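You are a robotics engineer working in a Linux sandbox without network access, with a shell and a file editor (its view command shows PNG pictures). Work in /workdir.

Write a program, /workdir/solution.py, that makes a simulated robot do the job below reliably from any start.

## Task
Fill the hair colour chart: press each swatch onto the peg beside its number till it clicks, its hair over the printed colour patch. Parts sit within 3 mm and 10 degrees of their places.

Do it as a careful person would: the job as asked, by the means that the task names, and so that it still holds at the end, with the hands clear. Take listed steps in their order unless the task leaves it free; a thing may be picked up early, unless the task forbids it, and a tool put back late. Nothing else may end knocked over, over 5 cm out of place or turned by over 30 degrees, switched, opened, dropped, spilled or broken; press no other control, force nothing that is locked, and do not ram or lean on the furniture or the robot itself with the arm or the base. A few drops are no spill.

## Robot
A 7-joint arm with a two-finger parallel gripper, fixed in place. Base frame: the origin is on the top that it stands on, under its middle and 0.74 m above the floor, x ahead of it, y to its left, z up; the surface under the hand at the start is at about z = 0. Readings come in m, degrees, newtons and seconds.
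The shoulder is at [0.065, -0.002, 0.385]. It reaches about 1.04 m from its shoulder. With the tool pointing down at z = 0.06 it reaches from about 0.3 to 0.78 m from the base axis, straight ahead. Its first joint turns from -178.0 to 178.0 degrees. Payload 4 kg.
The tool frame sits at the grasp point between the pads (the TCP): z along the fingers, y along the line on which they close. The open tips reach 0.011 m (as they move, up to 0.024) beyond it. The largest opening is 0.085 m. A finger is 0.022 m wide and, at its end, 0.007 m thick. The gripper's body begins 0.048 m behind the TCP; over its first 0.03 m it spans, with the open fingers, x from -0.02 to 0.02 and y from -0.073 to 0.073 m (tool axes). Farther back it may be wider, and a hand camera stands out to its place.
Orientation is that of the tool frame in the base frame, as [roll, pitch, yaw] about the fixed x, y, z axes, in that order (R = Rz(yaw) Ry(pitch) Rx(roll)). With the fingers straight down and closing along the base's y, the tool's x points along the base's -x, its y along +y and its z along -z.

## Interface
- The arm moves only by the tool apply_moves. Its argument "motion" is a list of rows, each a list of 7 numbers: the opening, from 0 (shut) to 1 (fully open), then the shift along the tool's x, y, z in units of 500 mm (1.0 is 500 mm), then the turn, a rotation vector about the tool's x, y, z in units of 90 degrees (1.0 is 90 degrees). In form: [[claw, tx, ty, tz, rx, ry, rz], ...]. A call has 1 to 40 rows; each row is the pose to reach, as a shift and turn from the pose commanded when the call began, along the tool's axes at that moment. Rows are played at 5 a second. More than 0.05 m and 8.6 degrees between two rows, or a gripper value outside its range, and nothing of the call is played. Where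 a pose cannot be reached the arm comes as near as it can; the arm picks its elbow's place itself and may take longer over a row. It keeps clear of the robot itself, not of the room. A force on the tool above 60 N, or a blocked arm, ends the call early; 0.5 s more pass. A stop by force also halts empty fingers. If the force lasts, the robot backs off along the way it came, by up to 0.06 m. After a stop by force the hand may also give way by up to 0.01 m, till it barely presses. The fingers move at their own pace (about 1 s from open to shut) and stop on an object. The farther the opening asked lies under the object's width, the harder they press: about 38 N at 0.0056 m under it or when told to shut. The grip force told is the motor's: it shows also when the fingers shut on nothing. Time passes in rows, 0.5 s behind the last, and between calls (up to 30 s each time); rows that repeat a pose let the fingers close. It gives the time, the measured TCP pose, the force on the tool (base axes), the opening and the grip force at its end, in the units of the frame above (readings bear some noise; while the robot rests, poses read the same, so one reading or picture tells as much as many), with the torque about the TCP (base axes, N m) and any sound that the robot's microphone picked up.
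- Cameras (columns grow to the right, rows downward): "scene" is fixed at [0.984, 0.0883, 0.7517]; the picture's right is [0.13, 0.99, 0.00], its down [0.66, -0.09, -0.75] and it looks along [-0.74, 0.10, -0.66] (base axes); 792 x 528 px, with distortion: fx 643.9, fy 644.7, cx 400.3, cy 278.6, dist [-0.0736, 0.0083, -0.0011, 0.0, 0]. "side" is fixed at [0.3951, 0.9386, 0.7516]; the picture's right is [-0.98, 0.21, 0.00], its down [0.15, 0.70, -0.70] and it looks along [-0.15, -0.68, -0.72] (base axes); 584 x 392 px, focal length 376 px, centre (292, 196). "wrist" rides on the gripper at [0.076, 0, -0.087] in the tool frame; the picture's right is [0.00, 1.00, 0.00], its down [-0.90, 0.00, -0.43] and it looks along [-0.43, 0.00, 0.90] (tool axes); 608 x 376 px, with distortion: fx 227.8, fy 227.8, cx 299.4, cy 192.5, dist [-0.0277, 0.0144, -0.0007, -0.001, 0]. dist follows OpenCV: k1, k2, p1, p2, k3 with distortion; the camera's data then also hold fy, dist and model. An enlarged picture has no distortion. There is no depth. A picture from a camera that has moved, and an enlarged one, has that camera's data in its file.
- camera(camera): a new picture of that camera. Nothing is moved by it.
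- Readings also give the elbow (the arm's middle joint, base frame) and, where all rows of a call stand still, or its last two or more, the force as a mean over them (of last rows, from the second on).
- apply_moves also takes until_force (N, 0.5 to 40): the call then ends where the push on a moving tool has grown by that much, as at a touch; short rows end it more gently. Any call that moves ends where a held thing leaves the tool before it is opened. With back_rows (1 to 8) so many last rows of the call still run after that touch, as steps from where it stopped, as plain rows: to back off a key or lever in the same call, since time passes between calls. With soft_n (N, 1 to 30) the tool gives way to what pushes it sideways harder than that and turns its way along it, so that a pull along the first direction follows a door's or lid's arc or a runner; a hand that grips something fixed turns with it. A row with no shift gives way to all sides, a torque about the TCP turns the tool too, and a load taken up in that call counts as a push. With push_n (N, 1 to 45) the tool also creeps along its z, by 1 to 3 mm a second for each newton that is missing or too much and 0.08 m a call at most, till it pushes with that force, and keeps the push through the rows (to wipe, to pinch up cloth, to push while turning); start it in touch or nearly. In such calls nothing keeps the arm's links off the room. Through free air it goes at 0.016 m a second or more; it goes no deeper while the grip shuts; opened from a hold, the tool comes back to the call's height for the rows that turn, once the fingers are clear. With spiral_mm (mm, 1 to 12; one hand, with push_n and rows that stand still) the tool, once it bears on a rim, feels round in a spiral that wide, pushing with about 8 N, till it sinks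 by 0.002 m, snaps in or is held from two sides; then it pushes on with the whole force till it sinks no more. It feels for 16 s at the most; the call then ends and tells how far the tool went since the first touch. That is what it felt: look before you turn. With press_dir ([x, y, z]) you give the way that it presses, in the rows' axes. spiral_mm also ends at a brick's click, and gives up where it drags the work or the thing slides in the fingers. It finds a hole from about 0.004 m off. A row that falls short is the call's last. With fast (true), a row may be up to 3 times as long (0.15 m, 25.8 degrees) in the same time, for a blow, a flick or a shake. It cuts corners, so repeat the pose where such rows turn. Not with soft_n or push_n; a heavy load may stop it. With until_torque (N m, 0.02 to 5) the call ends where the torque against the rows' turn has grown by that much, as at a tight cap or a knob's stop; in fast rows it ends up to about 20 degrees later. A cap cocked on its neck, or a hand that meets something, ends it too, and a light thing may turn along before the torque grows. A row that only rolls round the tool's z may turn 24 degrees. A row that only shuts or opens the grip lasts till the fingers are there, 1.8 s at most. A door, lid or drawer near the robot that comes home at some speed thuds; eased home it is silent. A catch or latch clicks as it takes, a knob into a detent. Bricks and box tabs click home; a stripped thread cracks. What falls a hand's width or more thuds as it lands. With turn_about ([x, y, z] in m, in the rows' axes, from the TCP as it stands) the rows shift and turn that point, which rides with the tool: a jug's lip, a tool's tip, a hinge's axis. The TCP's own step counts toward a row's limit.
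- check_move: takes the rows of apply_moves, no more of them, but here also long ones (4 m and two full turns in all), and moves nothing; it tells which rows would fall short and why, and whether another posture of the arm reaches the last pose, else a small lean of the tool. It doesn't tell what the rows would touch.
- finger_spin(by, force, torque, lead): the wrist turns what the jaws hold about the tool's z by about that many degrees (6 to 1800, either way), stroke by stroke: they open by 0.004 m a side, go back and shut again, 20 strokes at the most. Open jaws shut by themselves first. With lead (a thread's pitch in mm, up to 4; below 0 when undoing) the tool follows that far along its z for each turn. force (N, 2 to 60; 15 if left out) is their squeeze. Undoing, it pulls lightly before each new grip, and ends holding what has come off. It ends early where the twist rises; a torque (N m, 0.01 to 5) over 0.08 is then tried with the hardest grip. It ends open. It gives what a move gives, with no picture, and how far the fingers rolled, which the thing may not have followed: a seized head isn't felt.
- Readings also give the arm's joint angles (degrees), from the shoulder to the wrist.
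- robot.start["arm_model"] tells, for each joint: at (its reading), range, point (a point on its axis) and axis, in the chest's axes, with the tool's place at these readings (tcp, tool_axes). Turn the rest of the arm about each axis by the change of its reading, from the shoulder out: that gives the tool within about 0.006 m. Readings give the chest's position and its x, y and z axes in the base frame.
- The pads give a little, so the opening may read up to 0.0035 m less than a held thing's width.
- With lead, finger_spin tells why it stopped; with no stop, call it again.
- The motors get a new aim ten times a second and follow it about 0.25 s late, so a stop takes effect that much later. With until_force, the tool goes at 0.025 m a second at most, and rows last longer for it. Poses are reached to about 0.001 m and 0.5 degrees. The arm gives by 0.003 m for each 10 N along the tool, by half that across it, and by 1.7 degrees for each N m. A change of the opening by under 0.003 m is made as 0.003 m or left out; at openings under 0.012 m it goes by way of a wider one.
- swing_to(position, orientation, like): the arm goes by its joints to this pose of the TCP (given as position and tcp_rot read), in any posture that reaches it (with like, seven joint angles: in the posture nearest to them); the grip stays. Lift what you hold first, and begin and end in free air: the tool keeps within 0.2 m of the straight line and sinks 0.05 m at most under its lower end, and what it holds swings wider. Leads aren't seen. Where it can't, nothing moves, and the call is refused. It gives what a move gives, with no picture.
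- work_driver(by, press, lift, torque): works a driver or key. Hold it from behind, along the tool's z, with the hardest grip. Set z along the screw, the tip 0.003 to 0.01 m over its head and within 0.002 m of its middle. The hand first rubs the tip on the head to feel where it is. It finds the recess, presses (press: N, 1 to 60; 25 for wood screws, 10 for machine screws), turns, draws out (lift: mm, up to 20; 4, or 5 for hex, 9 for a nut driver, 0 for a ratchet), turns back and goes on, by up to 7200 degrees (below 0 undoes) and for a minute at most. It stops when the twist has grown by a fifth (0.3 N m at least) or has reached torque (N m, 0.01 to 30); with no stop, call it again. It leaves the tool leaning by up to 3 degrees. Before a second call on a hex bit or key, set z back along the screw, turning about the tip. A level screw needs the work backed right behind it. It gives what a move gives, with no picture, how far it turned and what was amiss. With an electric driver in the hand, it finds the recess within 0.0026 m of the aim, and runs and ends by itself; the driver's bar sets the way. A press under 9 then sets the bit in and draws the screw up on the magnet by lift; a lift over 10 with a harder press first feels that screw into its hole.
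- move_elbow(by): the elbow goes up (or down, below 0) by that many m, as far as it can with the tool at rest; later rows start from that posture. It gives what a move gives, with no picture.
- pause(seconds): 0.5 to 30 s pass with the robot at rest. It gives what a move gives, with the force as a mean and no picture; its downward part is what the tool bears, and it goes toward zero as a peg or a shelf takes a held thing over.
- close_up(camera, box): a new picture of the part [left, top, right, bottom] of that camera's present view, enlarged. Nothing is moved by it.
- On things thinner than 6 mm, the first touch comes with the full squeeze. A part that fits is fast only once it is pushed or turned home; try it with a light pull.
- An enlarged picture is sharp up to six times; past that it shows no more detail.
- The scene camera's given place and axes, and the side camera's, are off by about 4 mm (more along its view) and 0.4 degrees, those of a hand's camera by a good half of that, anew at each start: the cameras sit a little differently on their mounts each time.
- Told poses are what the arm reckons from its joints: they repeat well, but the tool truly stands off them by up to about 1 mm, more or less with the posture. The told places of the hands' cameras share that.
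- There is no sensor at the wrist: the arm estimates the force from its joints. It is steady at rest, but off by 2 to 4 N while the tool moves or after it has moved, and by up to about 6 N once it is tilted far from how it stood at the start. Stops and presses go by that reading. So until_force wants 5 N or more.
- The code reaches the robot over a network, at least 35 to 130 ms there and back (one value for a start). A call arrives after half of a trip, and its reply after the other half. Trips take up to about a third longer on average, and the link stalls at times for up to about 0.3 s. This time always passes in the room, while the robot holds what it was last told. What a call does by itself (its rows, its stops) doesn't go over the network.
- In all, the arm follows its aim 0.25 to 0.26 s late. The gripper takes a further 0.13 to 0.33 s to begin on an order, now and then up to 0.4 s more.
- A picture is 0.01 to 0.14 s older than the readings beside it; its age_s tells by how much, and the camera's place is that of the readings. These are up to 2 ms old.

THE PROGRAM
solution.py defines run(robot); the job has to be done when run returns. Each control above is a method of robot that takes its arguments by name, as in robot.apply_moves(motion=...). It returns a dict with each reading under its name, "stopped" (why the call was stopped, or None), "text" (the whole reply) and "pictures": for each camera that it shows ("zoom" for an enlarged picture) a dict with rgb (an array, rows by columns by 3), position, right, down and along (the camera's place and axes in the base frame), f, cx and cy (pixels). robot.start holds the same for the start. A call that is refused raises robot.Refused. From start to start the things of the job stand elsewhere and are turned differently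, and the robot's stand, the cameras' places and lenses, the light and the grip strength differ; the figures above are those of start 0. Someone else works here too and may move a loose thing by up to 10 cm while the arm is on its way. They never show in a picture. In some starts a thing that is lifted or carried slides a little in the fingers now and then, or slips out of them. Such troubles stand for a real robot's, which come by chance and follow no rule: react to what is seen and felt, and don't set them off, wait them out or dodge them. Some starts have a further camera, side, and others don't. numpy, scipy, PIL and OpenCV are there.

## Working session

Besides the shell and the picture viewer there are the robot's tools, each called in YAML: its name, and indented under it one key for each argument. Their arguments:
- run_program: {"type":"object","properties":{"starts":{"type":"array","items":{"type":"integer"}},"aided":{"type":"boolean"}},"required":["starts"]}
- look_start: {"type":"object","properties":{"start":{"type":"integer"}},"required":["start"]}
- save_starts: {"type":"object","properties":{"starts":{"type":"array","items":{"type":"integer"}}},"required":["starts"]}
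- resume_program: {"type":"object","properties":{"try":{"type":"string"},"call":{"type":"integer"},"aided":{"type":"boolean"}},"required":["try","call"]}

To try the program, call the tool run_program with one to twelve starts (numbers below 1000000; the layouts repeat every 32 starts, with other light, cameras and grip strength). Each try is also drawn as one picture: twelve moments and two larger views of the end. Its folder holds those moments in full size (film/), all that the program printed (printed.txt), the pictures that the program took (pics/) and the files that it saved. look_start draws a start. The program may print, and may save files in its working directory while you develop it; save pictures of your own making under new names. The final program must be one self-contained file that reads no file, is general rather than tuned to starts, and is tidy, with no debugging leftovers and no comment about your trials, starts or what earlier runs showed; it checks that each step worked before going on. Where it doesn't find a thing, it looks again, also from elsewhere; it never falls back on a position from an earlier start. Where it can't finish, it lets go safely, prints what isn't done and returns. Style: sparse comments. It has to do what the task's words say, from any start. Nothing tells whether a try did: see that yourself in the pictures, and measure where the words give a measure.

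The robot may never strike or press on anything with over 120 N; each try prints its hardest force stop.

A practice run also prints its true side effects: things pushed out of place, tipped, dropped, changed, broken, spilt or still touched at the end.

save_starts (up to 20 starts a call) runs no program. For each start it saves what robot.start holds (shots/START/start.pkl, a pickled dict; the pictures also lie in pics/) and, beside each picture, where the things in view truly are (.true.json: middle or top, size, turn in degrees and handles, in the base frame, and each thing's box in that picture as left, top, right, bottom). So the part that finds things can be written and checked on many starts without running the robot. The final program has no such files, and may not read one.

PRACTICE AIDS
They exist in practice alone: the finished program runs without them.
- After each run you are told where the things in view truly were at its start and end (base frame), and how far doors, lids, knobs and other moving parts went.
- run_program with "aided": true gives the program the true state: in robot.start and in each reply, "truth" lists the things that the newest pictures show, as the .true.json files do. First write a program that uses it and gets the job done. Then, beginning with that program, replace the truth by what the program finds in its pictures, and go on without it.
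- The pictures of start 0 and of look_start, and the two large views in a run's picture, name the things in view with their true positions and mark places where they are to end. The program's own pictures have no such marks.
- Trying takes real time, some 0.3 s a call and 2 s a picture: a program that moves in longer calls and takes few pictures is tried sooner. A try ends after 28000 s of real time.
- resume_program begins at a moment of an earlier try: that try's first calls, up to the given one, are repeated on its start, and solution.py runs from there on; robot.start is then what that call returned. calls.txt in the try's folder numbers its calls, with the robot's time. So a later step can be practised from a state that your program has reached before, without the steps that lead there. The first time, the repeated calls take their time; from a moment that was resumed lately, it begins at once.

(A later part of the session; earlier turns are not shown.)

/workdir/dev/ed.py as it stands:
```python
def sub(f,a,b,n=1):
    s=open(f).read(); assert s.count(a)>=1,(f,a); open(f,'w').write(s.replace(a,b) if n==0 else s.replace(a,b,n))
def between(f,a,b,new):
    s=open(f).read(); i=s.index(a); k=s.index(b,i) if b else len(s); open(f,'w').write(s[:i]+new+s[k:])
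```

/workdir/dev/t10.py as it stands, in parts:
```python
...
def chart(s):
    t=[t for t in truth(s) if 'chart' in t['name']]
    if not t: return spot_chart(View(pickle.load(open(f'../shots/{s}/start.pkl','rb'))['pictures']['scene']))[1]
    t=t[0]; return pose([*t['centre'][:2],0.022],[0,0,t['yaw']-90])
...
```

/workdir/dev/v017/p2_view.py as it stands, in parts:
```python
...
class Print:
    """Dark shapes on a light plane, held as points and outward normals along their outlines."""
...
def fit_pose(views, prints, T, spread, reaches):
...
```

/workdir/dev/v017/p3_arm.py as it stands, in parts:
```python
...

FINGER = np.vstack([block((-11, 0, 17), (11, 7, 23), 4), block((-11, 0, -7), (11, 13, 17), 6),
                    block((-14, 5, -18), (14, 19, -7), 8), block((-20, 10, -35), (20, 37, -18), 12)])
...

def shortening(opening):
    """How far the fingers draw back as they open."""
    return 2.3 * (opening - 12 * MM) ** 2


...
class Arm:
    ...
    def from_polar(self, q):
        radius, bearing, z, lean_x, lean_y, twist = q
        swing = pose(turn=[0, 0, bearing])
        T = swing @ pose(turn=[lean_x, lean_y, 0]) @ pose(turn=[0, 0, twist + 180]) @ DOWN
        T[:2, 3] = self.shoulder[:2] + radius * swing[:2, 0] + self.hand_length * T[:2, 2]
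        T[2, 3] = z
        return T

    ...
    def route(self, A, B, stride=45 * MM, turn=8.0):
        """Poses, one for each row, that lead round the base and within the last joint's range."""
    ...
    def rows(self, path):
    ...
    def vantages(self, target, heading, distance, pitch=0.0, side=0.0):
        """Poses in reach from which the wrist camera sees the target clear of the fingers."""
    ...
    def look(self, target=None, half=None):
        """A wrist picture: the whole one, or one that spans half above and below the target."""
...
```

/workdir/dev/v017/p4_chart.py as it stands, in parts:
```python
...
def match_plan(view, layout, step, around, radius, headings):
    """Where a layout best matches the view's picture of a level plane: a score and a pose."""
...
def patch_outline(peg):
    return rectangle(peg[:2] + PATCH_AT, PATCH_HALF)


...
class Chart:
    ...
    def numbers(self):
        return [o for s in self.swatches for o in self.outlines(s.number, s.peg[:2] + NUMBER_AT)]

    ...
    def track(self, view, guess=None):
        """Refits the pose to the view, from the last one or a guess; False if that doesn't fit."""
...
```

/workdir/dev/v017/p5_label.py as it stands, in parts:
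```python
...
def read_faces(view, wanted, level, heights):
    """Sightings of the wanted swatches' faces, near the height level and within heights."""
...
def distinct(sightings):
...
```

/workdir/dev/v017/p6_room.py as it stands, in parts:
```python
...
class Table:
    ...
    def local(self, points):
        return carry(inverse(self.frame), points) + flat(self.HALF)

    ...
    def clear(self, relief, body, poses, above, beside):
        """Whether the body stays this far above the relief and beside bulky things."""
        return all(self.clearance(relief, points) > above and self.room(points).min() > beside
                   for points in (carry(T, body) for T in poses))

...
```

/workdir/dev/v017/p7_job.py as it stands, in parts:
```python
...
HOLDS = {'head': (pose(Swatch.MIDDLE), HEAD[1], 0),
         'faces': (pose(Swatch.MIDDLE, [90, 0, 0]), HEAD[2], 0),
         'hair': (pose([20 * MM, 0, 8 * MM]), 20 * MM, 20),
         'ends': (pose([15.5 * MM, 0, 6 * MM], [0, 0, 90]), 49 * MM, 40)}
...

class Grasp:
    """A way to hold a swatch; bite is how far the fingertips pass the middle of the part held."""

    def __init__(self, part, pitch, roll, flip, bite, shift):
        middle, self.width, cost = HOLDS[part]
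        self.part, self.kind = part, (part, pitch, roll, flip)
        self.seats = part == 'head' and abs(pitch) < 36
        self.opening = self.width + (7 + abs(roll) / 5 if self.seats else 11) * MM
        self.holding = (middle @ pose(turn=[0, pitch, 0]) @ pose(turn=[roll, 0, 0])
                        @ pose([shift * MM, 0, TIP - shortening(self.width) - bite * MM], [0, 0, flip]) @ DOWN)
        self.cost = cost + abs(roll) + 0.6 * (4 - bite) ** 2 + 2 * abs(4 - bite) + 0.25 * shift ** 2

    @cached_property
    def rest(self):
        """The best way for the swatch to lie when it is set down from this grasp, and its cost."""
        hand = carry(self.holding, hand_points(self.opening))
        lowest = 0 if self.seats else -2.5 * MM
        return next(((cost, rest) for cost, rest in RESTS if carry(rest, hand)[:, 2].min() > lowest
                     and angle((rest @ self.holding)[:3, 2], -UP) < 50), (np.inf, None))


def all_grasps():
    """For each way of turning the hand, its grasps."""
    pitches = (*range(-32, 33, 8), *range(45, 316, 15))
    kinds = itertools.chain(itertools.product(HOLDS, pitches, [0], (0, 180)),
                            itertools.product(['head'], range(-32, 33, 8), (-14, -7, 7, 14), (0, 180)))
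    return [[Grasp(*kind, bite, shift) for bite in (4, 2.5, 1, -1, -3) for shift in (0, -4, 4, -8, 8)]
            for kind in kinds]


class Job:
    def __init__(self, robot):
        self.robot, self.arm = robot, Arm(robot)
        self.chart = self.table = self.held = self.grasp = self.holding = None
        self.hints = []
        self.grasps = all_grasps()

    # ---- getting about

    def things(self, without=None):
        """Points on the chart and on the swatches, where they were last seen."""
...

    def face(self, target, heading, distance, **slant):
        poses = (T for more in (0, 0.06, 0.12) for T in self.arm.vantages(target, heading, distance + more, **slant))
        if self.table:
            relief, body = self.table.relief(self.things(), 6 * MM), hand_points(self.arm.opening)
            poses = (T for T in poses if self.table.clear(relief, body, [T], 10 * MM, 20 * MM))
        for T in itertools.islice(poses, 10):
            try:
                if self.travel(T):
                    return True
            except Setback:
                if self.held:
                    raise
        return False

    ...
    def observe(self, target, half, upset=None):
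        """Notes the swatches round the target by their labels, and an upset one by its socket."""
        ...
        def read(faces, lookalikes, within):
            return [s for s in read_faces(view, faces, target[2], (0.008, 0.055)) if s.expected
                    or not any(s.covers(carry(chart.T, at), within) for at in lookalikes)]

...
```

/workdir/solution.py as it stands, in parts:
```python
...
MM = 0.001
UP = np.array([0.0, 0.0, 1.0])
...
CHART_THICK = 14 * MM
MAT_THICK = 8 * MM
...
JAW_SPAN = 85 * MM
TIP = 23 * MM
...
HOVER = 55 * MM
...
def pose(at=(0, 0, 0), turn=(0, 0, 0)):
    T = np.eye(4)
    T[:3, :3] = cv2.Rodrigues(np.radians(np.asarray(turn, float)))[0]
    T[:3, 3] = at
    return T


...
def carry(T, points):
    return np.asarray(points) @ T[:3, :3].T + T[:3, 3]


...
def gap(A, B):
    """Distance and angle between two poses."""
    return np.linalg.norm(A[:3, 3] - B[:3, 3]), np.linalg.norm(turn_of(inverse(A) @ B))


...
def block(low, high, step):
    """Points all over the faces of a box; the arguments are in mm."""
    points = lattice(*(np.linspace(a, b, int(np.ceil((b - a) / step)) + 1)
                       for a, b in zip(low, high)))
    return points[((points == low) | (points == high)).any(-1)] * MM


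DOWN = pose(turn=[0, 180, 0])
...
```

```bash
cd /workdir/dev; tail -n +331 p7_job.py; cat z_trace.py
```

```text
                if ready and alike(arm.T, hover, 20 * MM, 18):
                    path = arm.route(arm.aim, near, 5 * MM, 3) + arm.route(near, goal, 3.5 * MM)
                    if arm.can_follow(path):
                        return self.take(swatch, grasp, path, hover)
                elif self.travel(hover, [goal]):
                    break
            else:
                break
            self.confirm(swatch)
        heading = self.heading()
        for turn, side in (0, 0), (60, 40), (120, -40), (180, 40), (240, -40):
            if self.face(swatch.last_seen, heading + turn, 0.25, side=side):
                self.scan(swatch.last_seen, 0.05)
        swatch.T = None
        raise Setback('the hand has no room round it')

    def take(self, swatch, grasp, path, hover):
        arm = self.arm
        swatch.tries[grasp.kind] += 1
        arm.play(path, until_force=TOUCH + 1)
        arrived = alike(arm.T, path[-1], 3 * MM, 3)
        if arrived and grasp.part == 'ends' and abs(swatch.T[2, 2]) > 0.7:
            arm.feel(-UP * 7 * MM, 1.4 * MM)  # the hair's tip lies on the ground
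        if arrived and abs(arm.grip(0) - grasp.width) < 4 * MM:
            self.held, self.grasp, self.holding = swatch, grasp, inverse(swatch.T) @ arm.T
            swatch.guesses = None
        else:
            arm.grip(grasp.opening)
        swatch.T = None
        if not self.held or angle(hover[:3, 2], -UP) > 10:
            lifted = raised(arm.aim, 4 * MM)
            arm.follow([lifted] + arm.route(lifted, hover, 15 * MM))
        if not self.held:
            raise Setback('the jaws missed it' if arrived else 'the hand touched something')

    def let_go(self, swatch):
        arm = self.arm
        swatch.put(arm.T @ inverse(self.holding))
        self.held = None
        arm.grip(arm.state['width'] + RELEASE)
        arm.play(arm.line(UP * 30 * MM, 12 * MM))

    def resting_places(self, swatch):
        """Poses on open ground for the held swatch, first those that suit its next grasp."""
        arm, table, (trouble, rest) = self.arm, self.table, self.grasp.rest
        relief, body = table.relief(self.things(), 6 * MM), hand_points(self.grasp.opening)
        spots = table.free_spots(relief)
        outward = (spots - arm.shoulder)[:, :2]
        costs = (np.linalg.norm(spots - arm.T[:3, 3], axis=1)
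                 + 3 * np.abs(np.linalg.norm(outward, axis=1) - 0.45)
                 - 6 * np.minimum(table.room(spots + UP * 0.1), 0.16))
        for choosy, k in itertools.product((True, False), np.argsort(costs)[:60:3]):
            poses = [pose(spots[k], UP * (turn_of(self.chart.T) + turn)) @ rest
                     for turn in (0, 45, -45, 90, -90, 135, -135, 180)]
            # The next grasp leans the way the label faces, and the arm leans best sideways.
            for T in sorted(poses, key=lambda T: round(abs(T[:2, 2] @ outward[k]), 2)):
                goal = T @ self.holding
                if arm.within_reach(goal) and table.clear(relief, body, [goal], -6 * MM, 20 * MM):
                    if not choosy or any(self.plan_grasps(swatch, T, MARGINS[:1], trouble)):
                        yield T

    def set_down(self, swatch):
        """Lays the swatch on open ground, as near to upright as this grasp allows."""
        for T in itertools.islice(self.resting_places(swatch), 30):
            if self.travel(raised(T @ self.holding, 14 * MM), [T @ self.holding]):
                self.arm.feel(-UP * 20 * MM, 2 * MM)
                self.let_go(swatch)
                return swatch.put(T)
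        raise Setback('there is no free place to lay it down')

    # ---- seating a swatch

    def measure_hold(self, swatch):
        """Updates how the swatch sits in the jaws, from a picture of its label."""
        arm = self.arm
        label = arm.T @ inverse(self.holding) @ Swatch.ON_HEAD
        view, z = arm.look(label[:3, 3], 18 * MM), label[2, 3]
        for sighting in distinct(read_faces(view, self.chart.labels, z, (z - 12 * MM, z + 12 * MM))):
            T = sighting.weigh([(0, label)])[0][1] @ Swatch.ON_HEAD
            if sighting.swatch is swatch and gap(T, label)[0] < 15 * MM:
                jaws = arm.T[:3, 1] * np.sign(arm.T[:3, 1] @ T[:3, 1])
                if angle(T[:3, 1], jaws) < 5:
                    T, _ = fit_pose([view], [swatch.label], turned(T, turn_between(T[:3, 1], jaws)),
                                    [3 * MM] * 3 + [0.03, 3, 1], [MM, 0.7 * MM])
                self.holding = Swatch.ON_HEAD @ inverse(T) @ arm.T
                return
        raise Setback('its label does not show in the hand')

    def on_peg(self, swatch, T):
        offset = inverse(self.chart.seat(swatch)) @ T
        return (np.hypot(*offset[:2, 3]) < 3 * MM and offset[2, 3] < 4.5 * MM
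                and np.linalg.norm(turn_of(offset)) < 10)

    def hover_over_peg(self, swatch):
        """Brings the swatch over its peg and measures both; False if this grasp can't seat it."""
        chart, checked = self.chart, False
        for _ in range(4):
            goal = chart.seat(swatch) @ self.holding
            if not (self.grasp.seats and self.can_seat(swatch, self.holding)
                    and self.travel(raised(goal, 28 * MM), [goal])):
                return False
            if chart.track(self.arm.look(carry(chart.T, swatch.peg * [1, 0.7, 1]), 0.085)) or checked:
                self.measure_hold(swatch)
                if alike(goal, chart.seat(swatch) @ self.holding, 6 * MM, 6):
                    return True
            else:
                self.check_chart()
                checked = True
        raise Setback('it could not be lined up with its peg')

    def insert(self, swatch):
        arm = self.arm
        for nudge in np.array([[0, 0], [0, 0], [1, 0], [-1, 0], [0, 1], [0, -1]]) * 1.1 * MM:
            if not self.hover_over_peg(swatch):
                return self.set_down(swatch)
            seat = self.chart.seat(swatch)
            arm.settle(seat @ pose(flat(nudge, PEG_HEIGHT + 3 * MM)) @ self.holding)
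            arm.clicked = False
            arm.feel(-seat[:3, 2] * (PEG_HEIGHT + 6 * MM), 1.4 * MM)
            if arm.clicked or self.on_peg(swatch, arm.T @ inverse(self.holding)):
                self.let_go(swatch)
                swatch.seated = arm.clicked
                if not swatch.seated:
                    self.confirm(swatch, [0.022])
                return
            arm.play(arm.line(seat[:3, 2] * 15 * MM, 5 * MM))
        raise Setback('it does not go onto its peg')

    def press_home(self, swatch):
        """Presses a swatch that sits on its peg with the shut fingertips."""
        arm, seat = self.arm, self.chart.seat(swatch)
        poses = [seat @ Swatch.ON_HEAD @ pose(turn=[0, pitch, 0])
                 @ pose([-np.sign(pitch) * FINGER_HALF, 0, TIP + MM], [0, 0, flip]) @ DOWN
                 for pitch in range(-32, 33, 8) for flip in (0, 180)]
        poses.sort(key=lambda T: 3 * angle(T[:3, 2], -UP) + gap(T, arm.T)[1])
        arm.opening = 0
        if not any(self.travel(raised(T, 7 * MM), [T]) for T in poses if arm.within_reach(T)):
            raise Setback('it cannot be pressed from above')
        if arm.state['width'] > 3 * MM:
            arm.grip(0)
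        arm.clicked, unloaded = False, np.array(arm.state['ft_force'])
        if arm.feel(-seat[:3, 2] * 14 * MM, 2 * MM):
            arm.press(seat[:3, 2], unloaded, [38, 48, 53])
        arm.play(arm.line(seat[:3, 2] * 40 * MM, 14 * MM))
        swatch.seated = arm.clicked
        if not swatch.seated:
            swatch.T = None
            raise Setback('it did not click')

    # ---- the whole

    def fit_swatch(self, swatch):
        for _ in range(6):
            if swatch.T is None:
                self.search(swatch)
            if self.on_peg(swatch, swatch.T):
                self.press_home(swatch)
            else:
                self.pick(swatch)
                self.insert(swatch)
            if swatch.seated:
                return
        raise Setback('no grasp suits its peg')

    def recover(self):
        """Gets the hand empty and clear after a setback."""
        arm, swatch = self.arm, self.held
        if swatch and arm.grip(0) > 8 * MM:
            try:
                self.set_down(swatch)
            except Setback:
                if self.held and arm.grip(0) > 8 * MM:
                    arm.feel(-UP * (arm.T[2, 3] - TIP), 3 * MM)
                    self.let_go(swatch)
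        if self.held:
            self.held, swatch.last_seen = None, flat(arm.T[:2, 3], self.chart.T[2, 3])
        arm.opening = max(HEAD[1] + RELEASE, arm.opening)

    def inspect(self):
        """Looks over the chart; a swatch that isn't seen on its peg is no longer counted as done."""
        chart = self.chart
        unseen = [s for s in chart.swatches if s.seated]
        self.check_chart()
        for turn, along in itertools.product((180, -90), (-0.07, 0.05)):
            target = carry(chart.T, [0, along, HEAD[2]])
            if unseen and self.face(target, turn_of(chart.T)[2] + turn, 0.22):
                view = self.arm.look(target, 0.085)
                chart.track(view)
                for swatch in list(unseen):
                    label = chart.seat(swatch) @ Swatch.ON_HEAD
                    T, _ = fit_pose([view], [swatch.label], label, [2 * MM, 2 * MM, 0.1 * MM, 0.1, 0.1, 5],
                                    np.array([1.4, 1.1]) * MM)
                    if swatch.label.likeness(view, T) > 0.88 and alike(T, label, 2 * MM, 7):
                        unseen.remove(swatch)
        for swatch in unseen:
            swatch.put(chart.seat(swatch))
            swatch.seated, swatch.T = False, None

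    def fill(self):
        self.find_chart()
        self.survey()
        setbacks = {swatch: 0 for swatch in self.chart.swatches}
        for _ in range(3):
            while due := [s for s, count in setbacks.items() if not s.seated and count < 8]:
                swatch = min(due, key=lambda s: (setbacks[s] // 2, s.T is not None))
                try:
                    self.fit_swatch(swatch)
                except Setback as setback:
                    print(f'Swatch {swatch.number}: {setback}')
                    setbacks[swatch] += 1
                    self.recover()
            self.inspect()
            if all(s.seated or count >= 8 for s, count in setbacks.items()):
                break

    def withdraw(self):
        with suppress(Setback, self.robot.Refused):
            self.recover()
            self.arm.follow(self.way(raised(self.arm.aim, max(0, 0.18 - self.arm.aim[2, 3]))))


def run(robot):
    job = Job(robot)
    try:
        job.fill()
    except (Setback, robot.Refused) as setback:
        print(f'Stopped: {setback}')
    job.withdraw()
    left = [s.number for s in job.chart.swatches if not s.seated] if job.chart else ['all']
    print(f'Swatches not done: {", ".join(left)}' if left else 'All swatches are on their pegs.')


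# ---- DEV TRACE
import time as _time, traceback as _tb, pickle as _pickle
np.set_printoptions(suppress=True, precision=1, linewidth=200)
_J = []; _D = [0]; _LOG = []; _SUM = []
def _p(*a): print(f"{_J[0].arm.state['time'] if _J else 0:6.1f}", ' ' * _D[0], *a)
def _T(T): return f"{T[:3, 3] * 1000} tilt{angle(T[:3, 2], UP):.1f} yaw{np.degrees(np.arctan2(T[1, 0], T[0, 0])):.1f}" if T is not None else None
def _wrap(cls, name, post=None, quiet=False):
    f = getattr(cls, name)
    def g(self, *a, **k):
        tag = name + ' ' + ' '.join(x.number for x in a if isinstance(x, Swatch))
        if not quiet: _p(tag)
        _D[0] += 1
        try: r = f(self, *a, **k)
        except Setback as e:
            if name == 'fit_swatch': _SUM.append(f"{a[0].number}@{_J[0].arm.state['time']:.0f}: {str(e)[:60]}")
            raise
        finally: _D[0] -= 1
        if post:
            o = post(self, r, *a, **k)
            if o: _p(tag, '->', o)
        return r
    setattr(cls, name, g)
for _n in 'find_chart survey search check_chart pick insert press_home fit_swatch recover inspect'.split(): _wrap(Job, _n)
_wrap(Job, 'set_down', lambda j, r, s: _SUM.append(f'{s.number} laid {j.grasp.kind[0]}{j.grasp.kind[1]}') or _T(s.T))
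_wrap(Job, 'learn_chart', lambda j, r, *a: f"{_T(j.chart.T)} mount {j.arm.mount[:3, 3] * 1000} {turn_of(j.arm.mount)} {[s.number for s in j.chart.swatches]}")
_wrap(Job, 'observe', lambda j, r, t, h, u=None: f"h{h} " + ('; '.join(f"{s.number} {_T(s.T)}" for s in r) if len(r) < 3 else ' '.join(s.number for s in r)), True)
_take = Job.take
def _tk(j, s, g, *a):
    _p('take', s.number, f"{g.kind} cost {g.cost:.0f} hold {g.holding[:3, 3] * 1000} joints {np.round(j.arm.state['joint angles'])}"); return _take(j, s, g, *a)
Job.take = _tk
_wrap(Job, 'measure_hold', lambda j, r, s: f"{j.holding[:3, 3] * 1000} z {np.degrees(j.holding[:2, 2])} y {np.degrees(j.holding[0, 1]):.1f} w {j.arm.state['width']}", True)
_wrap(Job, 'on_peg', lambda j, r, s, T: gap(T, j.chart.seat(s))[0] < 0.02 and f"{r} {(inverse(j.chart.seat(s)) @ T)[:3, 3] * 1000} {turn_of(inverse(j.chart.seat(s)) @ T)}", True)
_wrap(Job, 'face', lambda j, r, *a, **k: not r and f'FAILED {a} {k}', True)
_wrap(Chart, 'track', lambda c, r, v, *a: f"{r} {_T(c.T)} legible {len(c.legible(v, c.T))}", True)
_wrap(Arm, 'settle', lambda a, r, T: f"{(a.T - T)[:3, 3] * 1000} {gap(a.T, T)[1]:.1f}deg F{a.state['ft_force']} w {a.state['width']}", True)
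_wrap(Arm, 'feel', lambda a, r, *x: f"{a.T[:3, 3] * 1000} F{a.state['ft_force']} {a.state['stopped']}", True)
_wrap(Arm, 'grip', lambda a, r, o: f"{r} F{a.state['ft_force']}", True)
def _keep(a, v, *x):
    _LOG.append((f"{a.state['time']:.0f}", dict(rgb=v.rgb.astype(np.uint8), position=v.T[:3, 3], right=v.T[:3, 0], down=v.T[:3, 1], along=v.T[:3, 2], f=v.f[0], fy=v.f[1], cx=v.centre[0] + .5, cy=v.centre[1] + .5, dist=v.dist, tool=a.T)))
    return f'#{len(_LOG) - 1}'
_wrap(Arm, 'look', _keep, True)
_press = Arm.press; _PR = [False]
def _pp(self, *a):
    _PR[0] = True
    try: return _press(self, *a)
    finally: _PR[0] = False
Arm.press = _pp
class _Robot:
    def __init__(self, r): self.r = r; self.snaps = self.swings = 0; self.peak = 0
    def __getattr__(self, n): return getattr(self.r, n)
    def check_move(self, **k):
        try: r = self.r.check_move(**k)
        except self.r.Refused as e: _p('CHECK REFUSED', e); raise
        if 'fall short' in r['text']: _p('CHECK', r['text'].replace('\n', ' ')[:260])
        return r
    def swing_to(self, **k):
        was = np.round(_J[0].arm.state['joint angles'])
        try: r = self.r.swing_to(**k)
        except self.r.Refused as e: _p('SWING REFUSED', e); _SUM.append('swing refused'); raise
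        _p('swing', was, np.round(r['joint angles']), r['position'], r['time'], r['stopped']); self.swings += 1; return r
    def apply_moves(self, **k):
        r = self.r.apply_moves(**k)
        h = re.findall('heard:.*', r['text']); self.snaps += 'snap' in str(h); self.peak = max(self.peak, np.linalg.norm(r['ft_force']))
        if _PR[0] or h or (r['stopped'] and k.get('until_force') != TOUCH): _p('  move', np.array(r['position']) * 1000, r['ft_force'], r['width'], r['stopped'] or '', *h)
        return r
_init = Job.__init__
def _ji(self, robot): _init(self, robot); _J.append(self)
Job.__init__ = _ji
_run = run
def run(robot):
    R = _Robot(robot)
    try: _run(R)
    except Exception: _SUM.append(_tb.format_exc()[-900:])
    j = _J[0]
    _pickle.dump(dict(log=_LOG, taken=j.table and np.packbits(j.table.taken), site=j.table and j.table.site, chart=j.chart and j.chart.T, colours=j.chart and {s.number: s.colour for s in j.chart.swatches}), open('log.pkl', 'wb'))
    print(' ' * 2500)
    print('SUMMARY t', j.arm.state['time'], 'snaps', R.snaps, 'swings', R.swings, f'peak {R.peak:.0f}', 'left', j.chart and [s.number for s in j.chart.swatches if not s.seated], _SUM)
```

```bash
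cd /workdir/dev; cat t17.py; cat ed.py; time python3 t17.py 017_start80 39 62 2>&1 | tail -30; ls /workdir; ls /workdir/tries 2>/dev/null | tail -15
```

```text
from rp import *
run,n=sys.argv[1:3]
j=replay(run); s=j.sw[n]; tb=j.table
for k in map(int,sys.argv[3:]):
    j.arm.look=lambda *a:View(j.L['log'][k][1]); j.observe(np.array([0,0,0.02]),0)
print(D(s.T),'frame z',tb.frame[2,3])
nar=tb.relief(j.things(s),2*MM)
c=s.T[:3,3]
print('relief along x',np.round(nar[tb.index(c+np.outer(np.arange(-30,31,4),[MM,0,0]))]*1000))
R=[]
for f in j.grasps:
    T=s.T@f[0].holding
    if angle(T[:3,2],-UP)>66 or not (j.arm.within_reach(T) and j.arm.within_reach(T@pose(-UP*HOVER))): continue
    Q=[]
    for g in f:
        way=[s.T@g.holding@pose(-UP*b) for b in np.linspace(0,HOVER,6)]
        way+=[raised(way[-1],b) for b in (0.02,0.05,0.08)]
        P=[carry(W,hand_points(g.opening)) for W in way]
        a=min(tb.clearance(nar,p) for p in P)*1000; b=min(tb.room(p).min() for p in P)*1000
        if g.rest[0]<999: Q.append((round(min(a,b),1),round(a,1),round(b,1),g.kind,round(g.cost),g.rest[0]))
    R+=sorted(Q)[-1:]
for r in sorted(R,reverse=True)[:14]: print(*r)
print([(g.kind,round(g.cost),g.rest[0]) for g in itertools.islice(j.plan_grasps(s,s.T),4)])
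def sub(f,a,b,n=1):
    s=open(f).read(); assert s.count(a)>=1,(f,a); open(f,'w').write(s.replace(a,b) if n==0 else s.replace(a,b,n))
def between(f,a,b,new):
    s=open(f).read(); i=s.index(a); k=s.index(b,i) if b else len(s); open(f,'w').write(s[:i]+new+s[k:])
[176.2 -76.8   2.1] tilt3.4 yaw76 frame z 0.001519037493846076
relief along x [ 2.  2.  2.  2.  2.  2.  2.  2.  2.  2.  2.  2. 10. 10. 10. 10.]
0.4 0.4 6.8 ('ends', -24, 0, 0) 67 100
-1.0 -1.0 22.8 ('ends', -32, 0, 0) 81 100
-2.4 -2.4 48.8 ('ends', 315, 0, 0) 81 100
-3.0 1.5 -3.0 ('head', 315, 0, 180) 59 100
-3.0 1.5 -3.0 ('head', 315, 0, 0) 59 100
-3.0 0.1 -3.0 ('hair', 315, 0, 180) 79 100
-3.0 0.1 -3.0 ('hair', 315, 0, 0) 79 100
-3.0 -0.2 -3.0 ('head', -32, 7, 180) 66 100
-3.0 -0.2 -3.0 ('head', -32, 7, 0) 66 100
-3.0 -0.4 -3.0 ('hair', 45, 0, 0) 79 100
-3.0 -2.5 -3.0 ('head', -24, 14, 180) 73 100
-3.0 -2.5 -3.0 ('head', -24, 14, 0) 73 100
-3.0 -2.8 -3.0 ('head', -32, 14, 180) 73 100
-3.0 -2.8 -3.0 ('head', -32, 14, 0) 73 100
[]
dev
pics
runs
shots
solution.py
start0
v
real	0m7.424s
user	0m8.382s
sys	0m0.468s
```

```bash
cd /workdir/dev; awk 'length>100 {print FILENAME":"FNR": "length}' p[1-7]*.py | wc -l;  awk 'length>100 {print FILENAME":"FNR": "length": "$0}' p[1-7]*.py
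```

```text
29
p2_view.py:145: 101:     ink = cv2.resize(canvas.astype(np.float32), None, fx=0.25, fy=0.25, interpolation=cv2.INTER_AREA)
p3_arm.py:8: 101:                     block((-14, 5, -18), (14, 19, -7), 8), block((-20, 10, -35), (20, 37, -18), 12)])
p3_arm.py:9: 103: PALM = np.vstack([block((-20, -58, -47), (20, 58, -35), 12), block((-20, -66, -62), (20, 66, -47), 12),
p3_arm.py:10: 104:                   block((-22, -73, -85), (22, 73, -62), 12), block((-54, -43, -142), (43, 43, -78), 16),
p3_arm.py:11: 105:                   block((43, -16, -122), (99, 16, -87), 12), block((-47, -47, -172), (80, 47, -142), 16),
p3_arm.py:93: 102:         need = 6 * max(max(np.divide(gap(*pair), (stride, turn))) for pair in zip(probes, probes[1:]))
p3_arm.py:102: 102:             rows.append([float(v) for v in (self.opening / JAW_SPAN, *step[:3, 3] / 0.5, *last / 90)])
p4_chart.py:35: 103:     return match_plan(view, layout, step, pose(UP * (MAT_THICK + CHART_THICK)), 0.88, range(0, 360, 3))
p4_chart.py:107: 103:         ink = Print(self.numbers() + [patch_outline(s.peg) for s in self.swatches if not s.seated], MM)
p5_label.py:118: 104:         """The poses that fit, each after its doubt, the best first; guesses is an earlier such list."""
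p6_room.py:54: 103:         """Frees the space in front of bare ground and known things; returns where small things lie."""
p6_room.py:83: 109:         beside = ndimage.map_coordinates(self.distances, local.T / self.VOXEL - 0.5, order=1, mode='nearest')
p6_room.py:97: 104:             cv2.fillConvexPoly(self.ground, np.round(outline * 16).astype(np.int32), MAT_THICK, shift=4)
p6_room.py:103: 101:         disc = cv2.getStructuringElement(cv2.MORPH_ELLIPSE, (2 * round(margin / self.CELL) + 1,) * 2)
p7_job.py:17: 102: MARGINS = [(0, 6 * MM, 2.5 * MM, 20 * MM), (20, 2 * MM, 1.2 * MM, 8 * MM), (70, 2 * MM, 1.2 * MM, MM)]
p7_job.py:29: 111:                         @ pose([shift * MM, 0, TIP - shortening(self.width) - bite * MM], [0, 0, flip]) @ DOWN)
p7_job.py:45: 103:                             itertools.product(['head'], range(-32, 33, 8), (-14, -7, 7, 14), (0, 180)))
p7_job.py:46: 102:     return [[Grasp(*kind, bite, shift) for bite in (4, 2.5, 1, -1, -3) for shift in (0, -4, 4, -8, 8)]
p7_job.py:74: 110:             if self.table and self.table.clear(relief, body, arm.route(up, over, 10 * MM, 5), 8 * MM, 8 * MM):
p7_job.py:86: 115:         high, plain = (arm.from_polar([np.clip(radius, 0.36, 0.5), bearing, 0.28, 0, 0, np.clip(twist, -end, end)])
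p7_job.py:107: 117:         poses = (T for more in (0, 0.06, 0.12) for T in self.arm.vantages(target, heading, distance + more, **slant))
p7_job.py:293: 101:                     options += [(cost + grasp.cost + trouble + m[0], grasp, *m[1:]) for m in margins]
p7_job.py:298: 101:                 way = [lying @ grasp.holding @ pose(-UP * back) for back in np.linspace(0, HOVER, 6)]
p7_job.py:318: 101:         if not all(swatch in self.observe(swatch.last_seen, h, upset) for h in halves) and must_show:
p7_job.py:330: 105:                 ready, arm.opening = looks and arm.state['width'] > grasp.opening - 2 * MM, grasp.opening
p7_job.py:408: 101:         for sighting in distinct(read_faces(view, self.chart.labels, z, (z - 12 * MM, z + 12 * MM))):
p7_job.py:432: 102:             if chart.track(self.arm.look(carry(chart.T, swatch.peg * [1, 0.7, 1]), 0.085)) or checked:
p7_job.py:510: 101:         """Looks over the chart; a swatch that isn't seen on its peg is no longer counted as done."""
p7_job.py:521: 107:                     T, _ = fit_pose([view], [swatch.label], label, [2 * MM, 2 * MM, 0.1 * MM, 0.1, 0.1, 5],
```

```bash
cd /workdir/dev; cat > e_tidy.py <<'EOF'
from ed import *
sub('p2_view.py',"""    ink = cv2.resize(canvas.astype(np.float32), None, fx=0.25, fy=0.25, interpolation=cv2.INTER_AREA)
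""","""    ink = cv2.resize(np.float32(canvas), None, fx=0.25, fy=0.25, interpolation=cv2.INTER_AREA)
""")
between('p3_arm.py',"FINGER = np.vstack","def shortening",'''# The hand's shape in the tool frame; the finger's is for shut jaws.
FINGER = np.vstack([block((-11, 0, 17), (11, 7, 23), 4),
                    block((-11, 0, -7), (11, 13, 17), 6),
                    block((-14, 5, -18), (14, 19, -7), 8),
                    block((-20, 10, -35), (20, 37, -18), 12)])
PALM = np.vstack([block((-20, -58, -47), (20, 58, -35), 12),
                  block((-20, -66, -62), (20, 66, -47), 12),
                  block((-22, -73, -85), (22, 73, -62), 12),
                  block((-54, -43, -142), (43, 43, -78), 16),
                  block((43, -16, -122), (99, 16, -87), 12),
                  block((-47, -47, -172), (80, 47, -142), 16),
                  block((-45, -45, -300), (45, 45, -172), 23)])


''')
sub('p3_arm.py',"""        need = 6 * max(max(np.divide(gap(*pair), (stride, turn))) for pair in zip(probes, probes[1:]))
        return [self.from_polar(q) for q in np.linspace(a, b, int(need) + 2)[1:]]
""","""        steps = np.array([gap(*pair) for pair in zip(probes, probes[1:])]) / (stride, turn)
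        return [self.from_polar(q) for q in np.linspace(a, b, int(6 * steps.max()) + 2)[1:]]
""")
sub('p3_arm.py',"""            rows.append([float(v) for v in (self.opening / JAW_SPAN, *step[:3, 3] / 0.5, *last / 90)])
        return rows
""","""            rows.append([self.opening / JAW_SPAN, *step[:3, 3] / 0.5, *last / 90])
        return np.array(rows).tolist()
""")
sub('p4_chart.py',"""    return match_plan(view, layout, step, pose(UP * (MAT_THICK + CHART_THICK)), 0.88, range(0, 360, 3))
""","""    level = pose(UP * (MAT_THICK + CHART_THICK))
    return match_plan(view, layout, step, level, 0.88, range(0, 360, 3))
""")
sub('p4_chart.py',"""        ink = Print(self.numbers() + [patch_outline(s.peg) for s in self.swatches if not s.seated], MM)
""","""        patches = [patch_outline(s.peg) for s in self.swatches if not s.seated]
        ink = Print(self.numbers() + patches, MM)
""")
sub('p5_label.py','''"""The poses that fit, each after its doubt, the best first; guesses is an earlier such list."""''',
 '''"""(doubt, pose) for each pose that fits, the best first, given an earlier such list."""''')
sub('p6_room.py','''"""Frees the space in front of bare ground and known things; returns where small things lie."""''',
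 '''"""Frees the space before bare ground and known things; returns where small things lie."""''')
sub('p6_room.py',"""        beside = ndimage.map_coordinates(self.distances, local.T / self.VOXEL - 0.5, order=1, mode='nearest')
""","""        at = local.T / self.VOXEL - 0.5
        beside = ndimage.map_coordinates(self.distances, at, order=1, mode='nearest')
""")
sub('p6_room.py',"""            cv2.fillConvexPoly(self.ground, np.round(outline * 16).astype(np.int32), MAT_THICK, shift=4)
""","""            cv2.fillConvexPoly(self.ground, np.int32(np.round(outline * 16)), MAT_THICK, shift=4)
""")
sub('p6_room.py',"""        disc = cv2.getStructuringElement(cv2.MORPH_ELLIPSE, (2 * round(margin / self.CELL) + 1,) * 2)
""","""        across = 2 * round(margin / self.CELL) + 1
        disc = cv2.getStructuringElement(cv2.MORPH_ELLIPSE, (across, across))
""")
f='p7_job.py'
between(f,"MARGINS = [","\n\nclass Grasp",'''MARGINS = [(0, 6 * MM, 2.5 * MM, 20 * MM), (20, 2 * MM, 1.2 * MM, 8 * MM),
           (70, 2 * MM, 1.2 * MM, MM), (150, 2 * MM, -0.5 * MM, MM)]
''')
between(f,"        self.holding = (middle","\n    @cached",'''        back = TIP - shortening(self.width) - bite * MM
        self.holding = (middle @ pose(turn=[0, pitch, 0]) @ pose(turn=[roll, 0, 0])
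                        @ pose([shift * MM, 0, back], [0, 0, flip]) @ DOWN)
        self.cost = cost + abs(roll) + 0.6 * (4 - bite) ** 2 + 2 * abs(4 - bite) + 0.25 * shift ** 2
''')
between(f,"    pitches = (*range","\n\nclass Job",'''    slight, flips = range(-32, 33, 8), (0, 180)
    kinds = [*itertools.product(HOLDS, (*slight, *range(45, 316, 15)), [0], flips),
             *itertools.product(['head'], slight, (-14, -7, 7, 14), flips)]
    places = list(itertools.product((4, 2.5, 1, -1, -3), (0, -4, 4, -8, 8)))
    return [[Grasp(*kind, bite, shift) for bite, shift in places] for kind in kinds]
''')
sub(f,"""            if self.table and self.table.clear(relief, body, arm.route(up, over, 10 * MM, 5), 8 * MM, 8 * MM):
""","""            across = arm.route(up, over, 10 * MM, 5)
            if self.table and self.table.clear(relief, body, across, 8 * MM, 8 * MM):
""")
sub(f,"""        high, plain = (arm.from_polar([np.clip(radius, 0.36, 0.5), bearing, 0.28, 0, 0, np.clip(twist, -end, end)])
                       for end in (165, 110))
""","""        radius = np.clip(radius, 0.36, 0.5)
        high, plain = (arm.from_polar([radius, bearing, 0.28, 0, 0, np.clip(twist, -end, end)])
                       for end in (165, 110))
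""")
sub(f,"""    def face(self, target, heading, distance, **slant):
        poses = (T for more in (0, 0.06, 0.12) for T in self.arm.vantages(target, heading, distance + more, **slant))
""",'''    def face(self, target, heading, distance, **slant):
        """Points the wrist camera at the target; False if no such pose is free."""
        poses = (T for more in (0, 0.06, 0.12)
                 for T in self.arm.vantages(target, heading, distance + more, **slant))
''')
sub(f,"""                    options += [(cost + grasp.cost + trouble + m[0], grasp, *m[1:]) for m in margins]
""","""                    options += [(cost + grasp.cost + trouble + extra, grasp, *gaps)
                                for extra, *gaps in margins]
""")
sub(f,"""                way = [lying @ grasp.holding @ pose(-UP * back) for back in np.linspace(0, HOVER, 6)]
""","""                goal = lying @ grasp.holding
                way = [goal @ pose(-UP * back) for back in np.linspace(0, HOVER, 6)]
""")
sub(f,"""        if not all(swatch in self.observe(swatch.last_seen, h, upset) for h in halves) and must_show:
""","""        shows = all(swatch in self.observe(swatch.last_seen, half, upset) for half in halves)
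        if must_show and not shows:
""")
sub(f,"""                ready, arm.opening = looks and arm.state['width'] > grasp.opening - 2 * MM, grasp.opening
""","""                ready = looks > 0 and arm.state['width'] > grasp.opening - 2 * MM
                arm.opening = grasp.opening
""")
sub(f,"""        for sighting in distinct(read_faces(view, self.chart.labels, z, (z - 12 * MM, z + 12 * MM))):
""","""        heights = z - 12 * MM, z + 12 * MM
        for sighting in distinct(read_faces(view, self.chart.labels, z, heights)):
""")
sub(f,"""            if chart.track(self.arm.look(carry(chart.T, swatch.peg * [1, 0.7, 1]), 0.085)) or checked:
""","""            view = self.arm.look(carry(chart.T, swatch.peg * [1, 0.7, 1]), 0.085)
            if chart.track(view) or checked:
""")
sub(f,'''"""Looks over the chart; a swatch that isn't seen on its peg is no longer counted as done."""''','''"""Looks over the chart; a swatch that isn't seen on its peg no longer counts as done."""''')
sub(f,"""                    T, _ = fit_pose([view], [swatch.label], label, [2 * MM, 2 * MM, 0.1 * MM, 0.1, 0.1, 5],
                                    np.array([1.4, 1.1]) * MM)
""","""                    T, _ = fit_pose([view], [swatch.label], label,
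                                    [2 * MM, 2 * MM, 0.1 * MM, 0.1, 0.1, 5], [1.4 * MM, 1.1 * MM])
""")
EOF
python3 e_tidy.py && ./build.sh && awk 'length>100' ../solution.py; python3 -m pyflakes ../solution.py; python3 t17.py 017_start80 39 62 | tail -1
python3 - <<'EOF'
import re,collections
s=open('/workdir/solution.py').read()
names=re.findall(r'def (\w+)|^(\w+) =|class (\w+)',s,re.M)
for n in {x for t in names for x in t if x}:
    if len(re.findall(r'\b'+n+r'\b',s))<2: print('unused',n)
for n in set(re.findall(r'self\.(\w+)',s)):
    if len(re.findall(r'\b'+n+r'\b',s))<2: print('unused attr',n)
EOF
```

```text
1544 ../solution.py
[(('ends', -24, 0, 0), 67, 100)]
python3.13: No module named pyflakes
```

```bash
cd /workdir/dev; cat > lint.py <<'EOF'
import ast,builtins,symtable,sys
sys.dont_write_bytecode=True
s=open('/workdir/solution.py').read()
top=symtable.symtable(s,'s','exec')
defined={x.get_name() for x in top.get_symbols() if x.is_assigned() or x.is_imported()}
used={n.id for n in ast.walk(ast.parse(s)) if isinstance(n,ast.Name) and isinstance(n.ctx,ast.Load)}
print('unused globals',defined-used)
def walk(t):
    for x in t.get_symbols():
        if x.is_global() and x.get_name() not in defined and not hasattr(builtins,x.get_name()): print('undefined',t.get_name(),x.get_name())
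    for c in t.get_children(): walk(c)
walk(top)
for f in ast.walk(ast.parse(s)):
    if isinstance(f,ast.FunctionDef):
        st={n.id for n in ast.walk(f) if isinstance(n,ast.Name) and isinstance(n.ctx,ast.Store)}|{a.arg for a in f.args.args}
        ld={n.id for n in ast.walk(f) if isinstance(n,ast.Name) and isinstance(n.ctx,ast.Load)}
        if st-ld-{'_','self'}: print('unused local',f.name,st-ld-{'_','self'})
EOF
python3 lint.py; mkdir -p v018; cp p[1-7]*.py v018/; cp ../solution.py v018/solution.py
```

```text
unused globals {'run'}
unused local trace_mat {'seen'}
```

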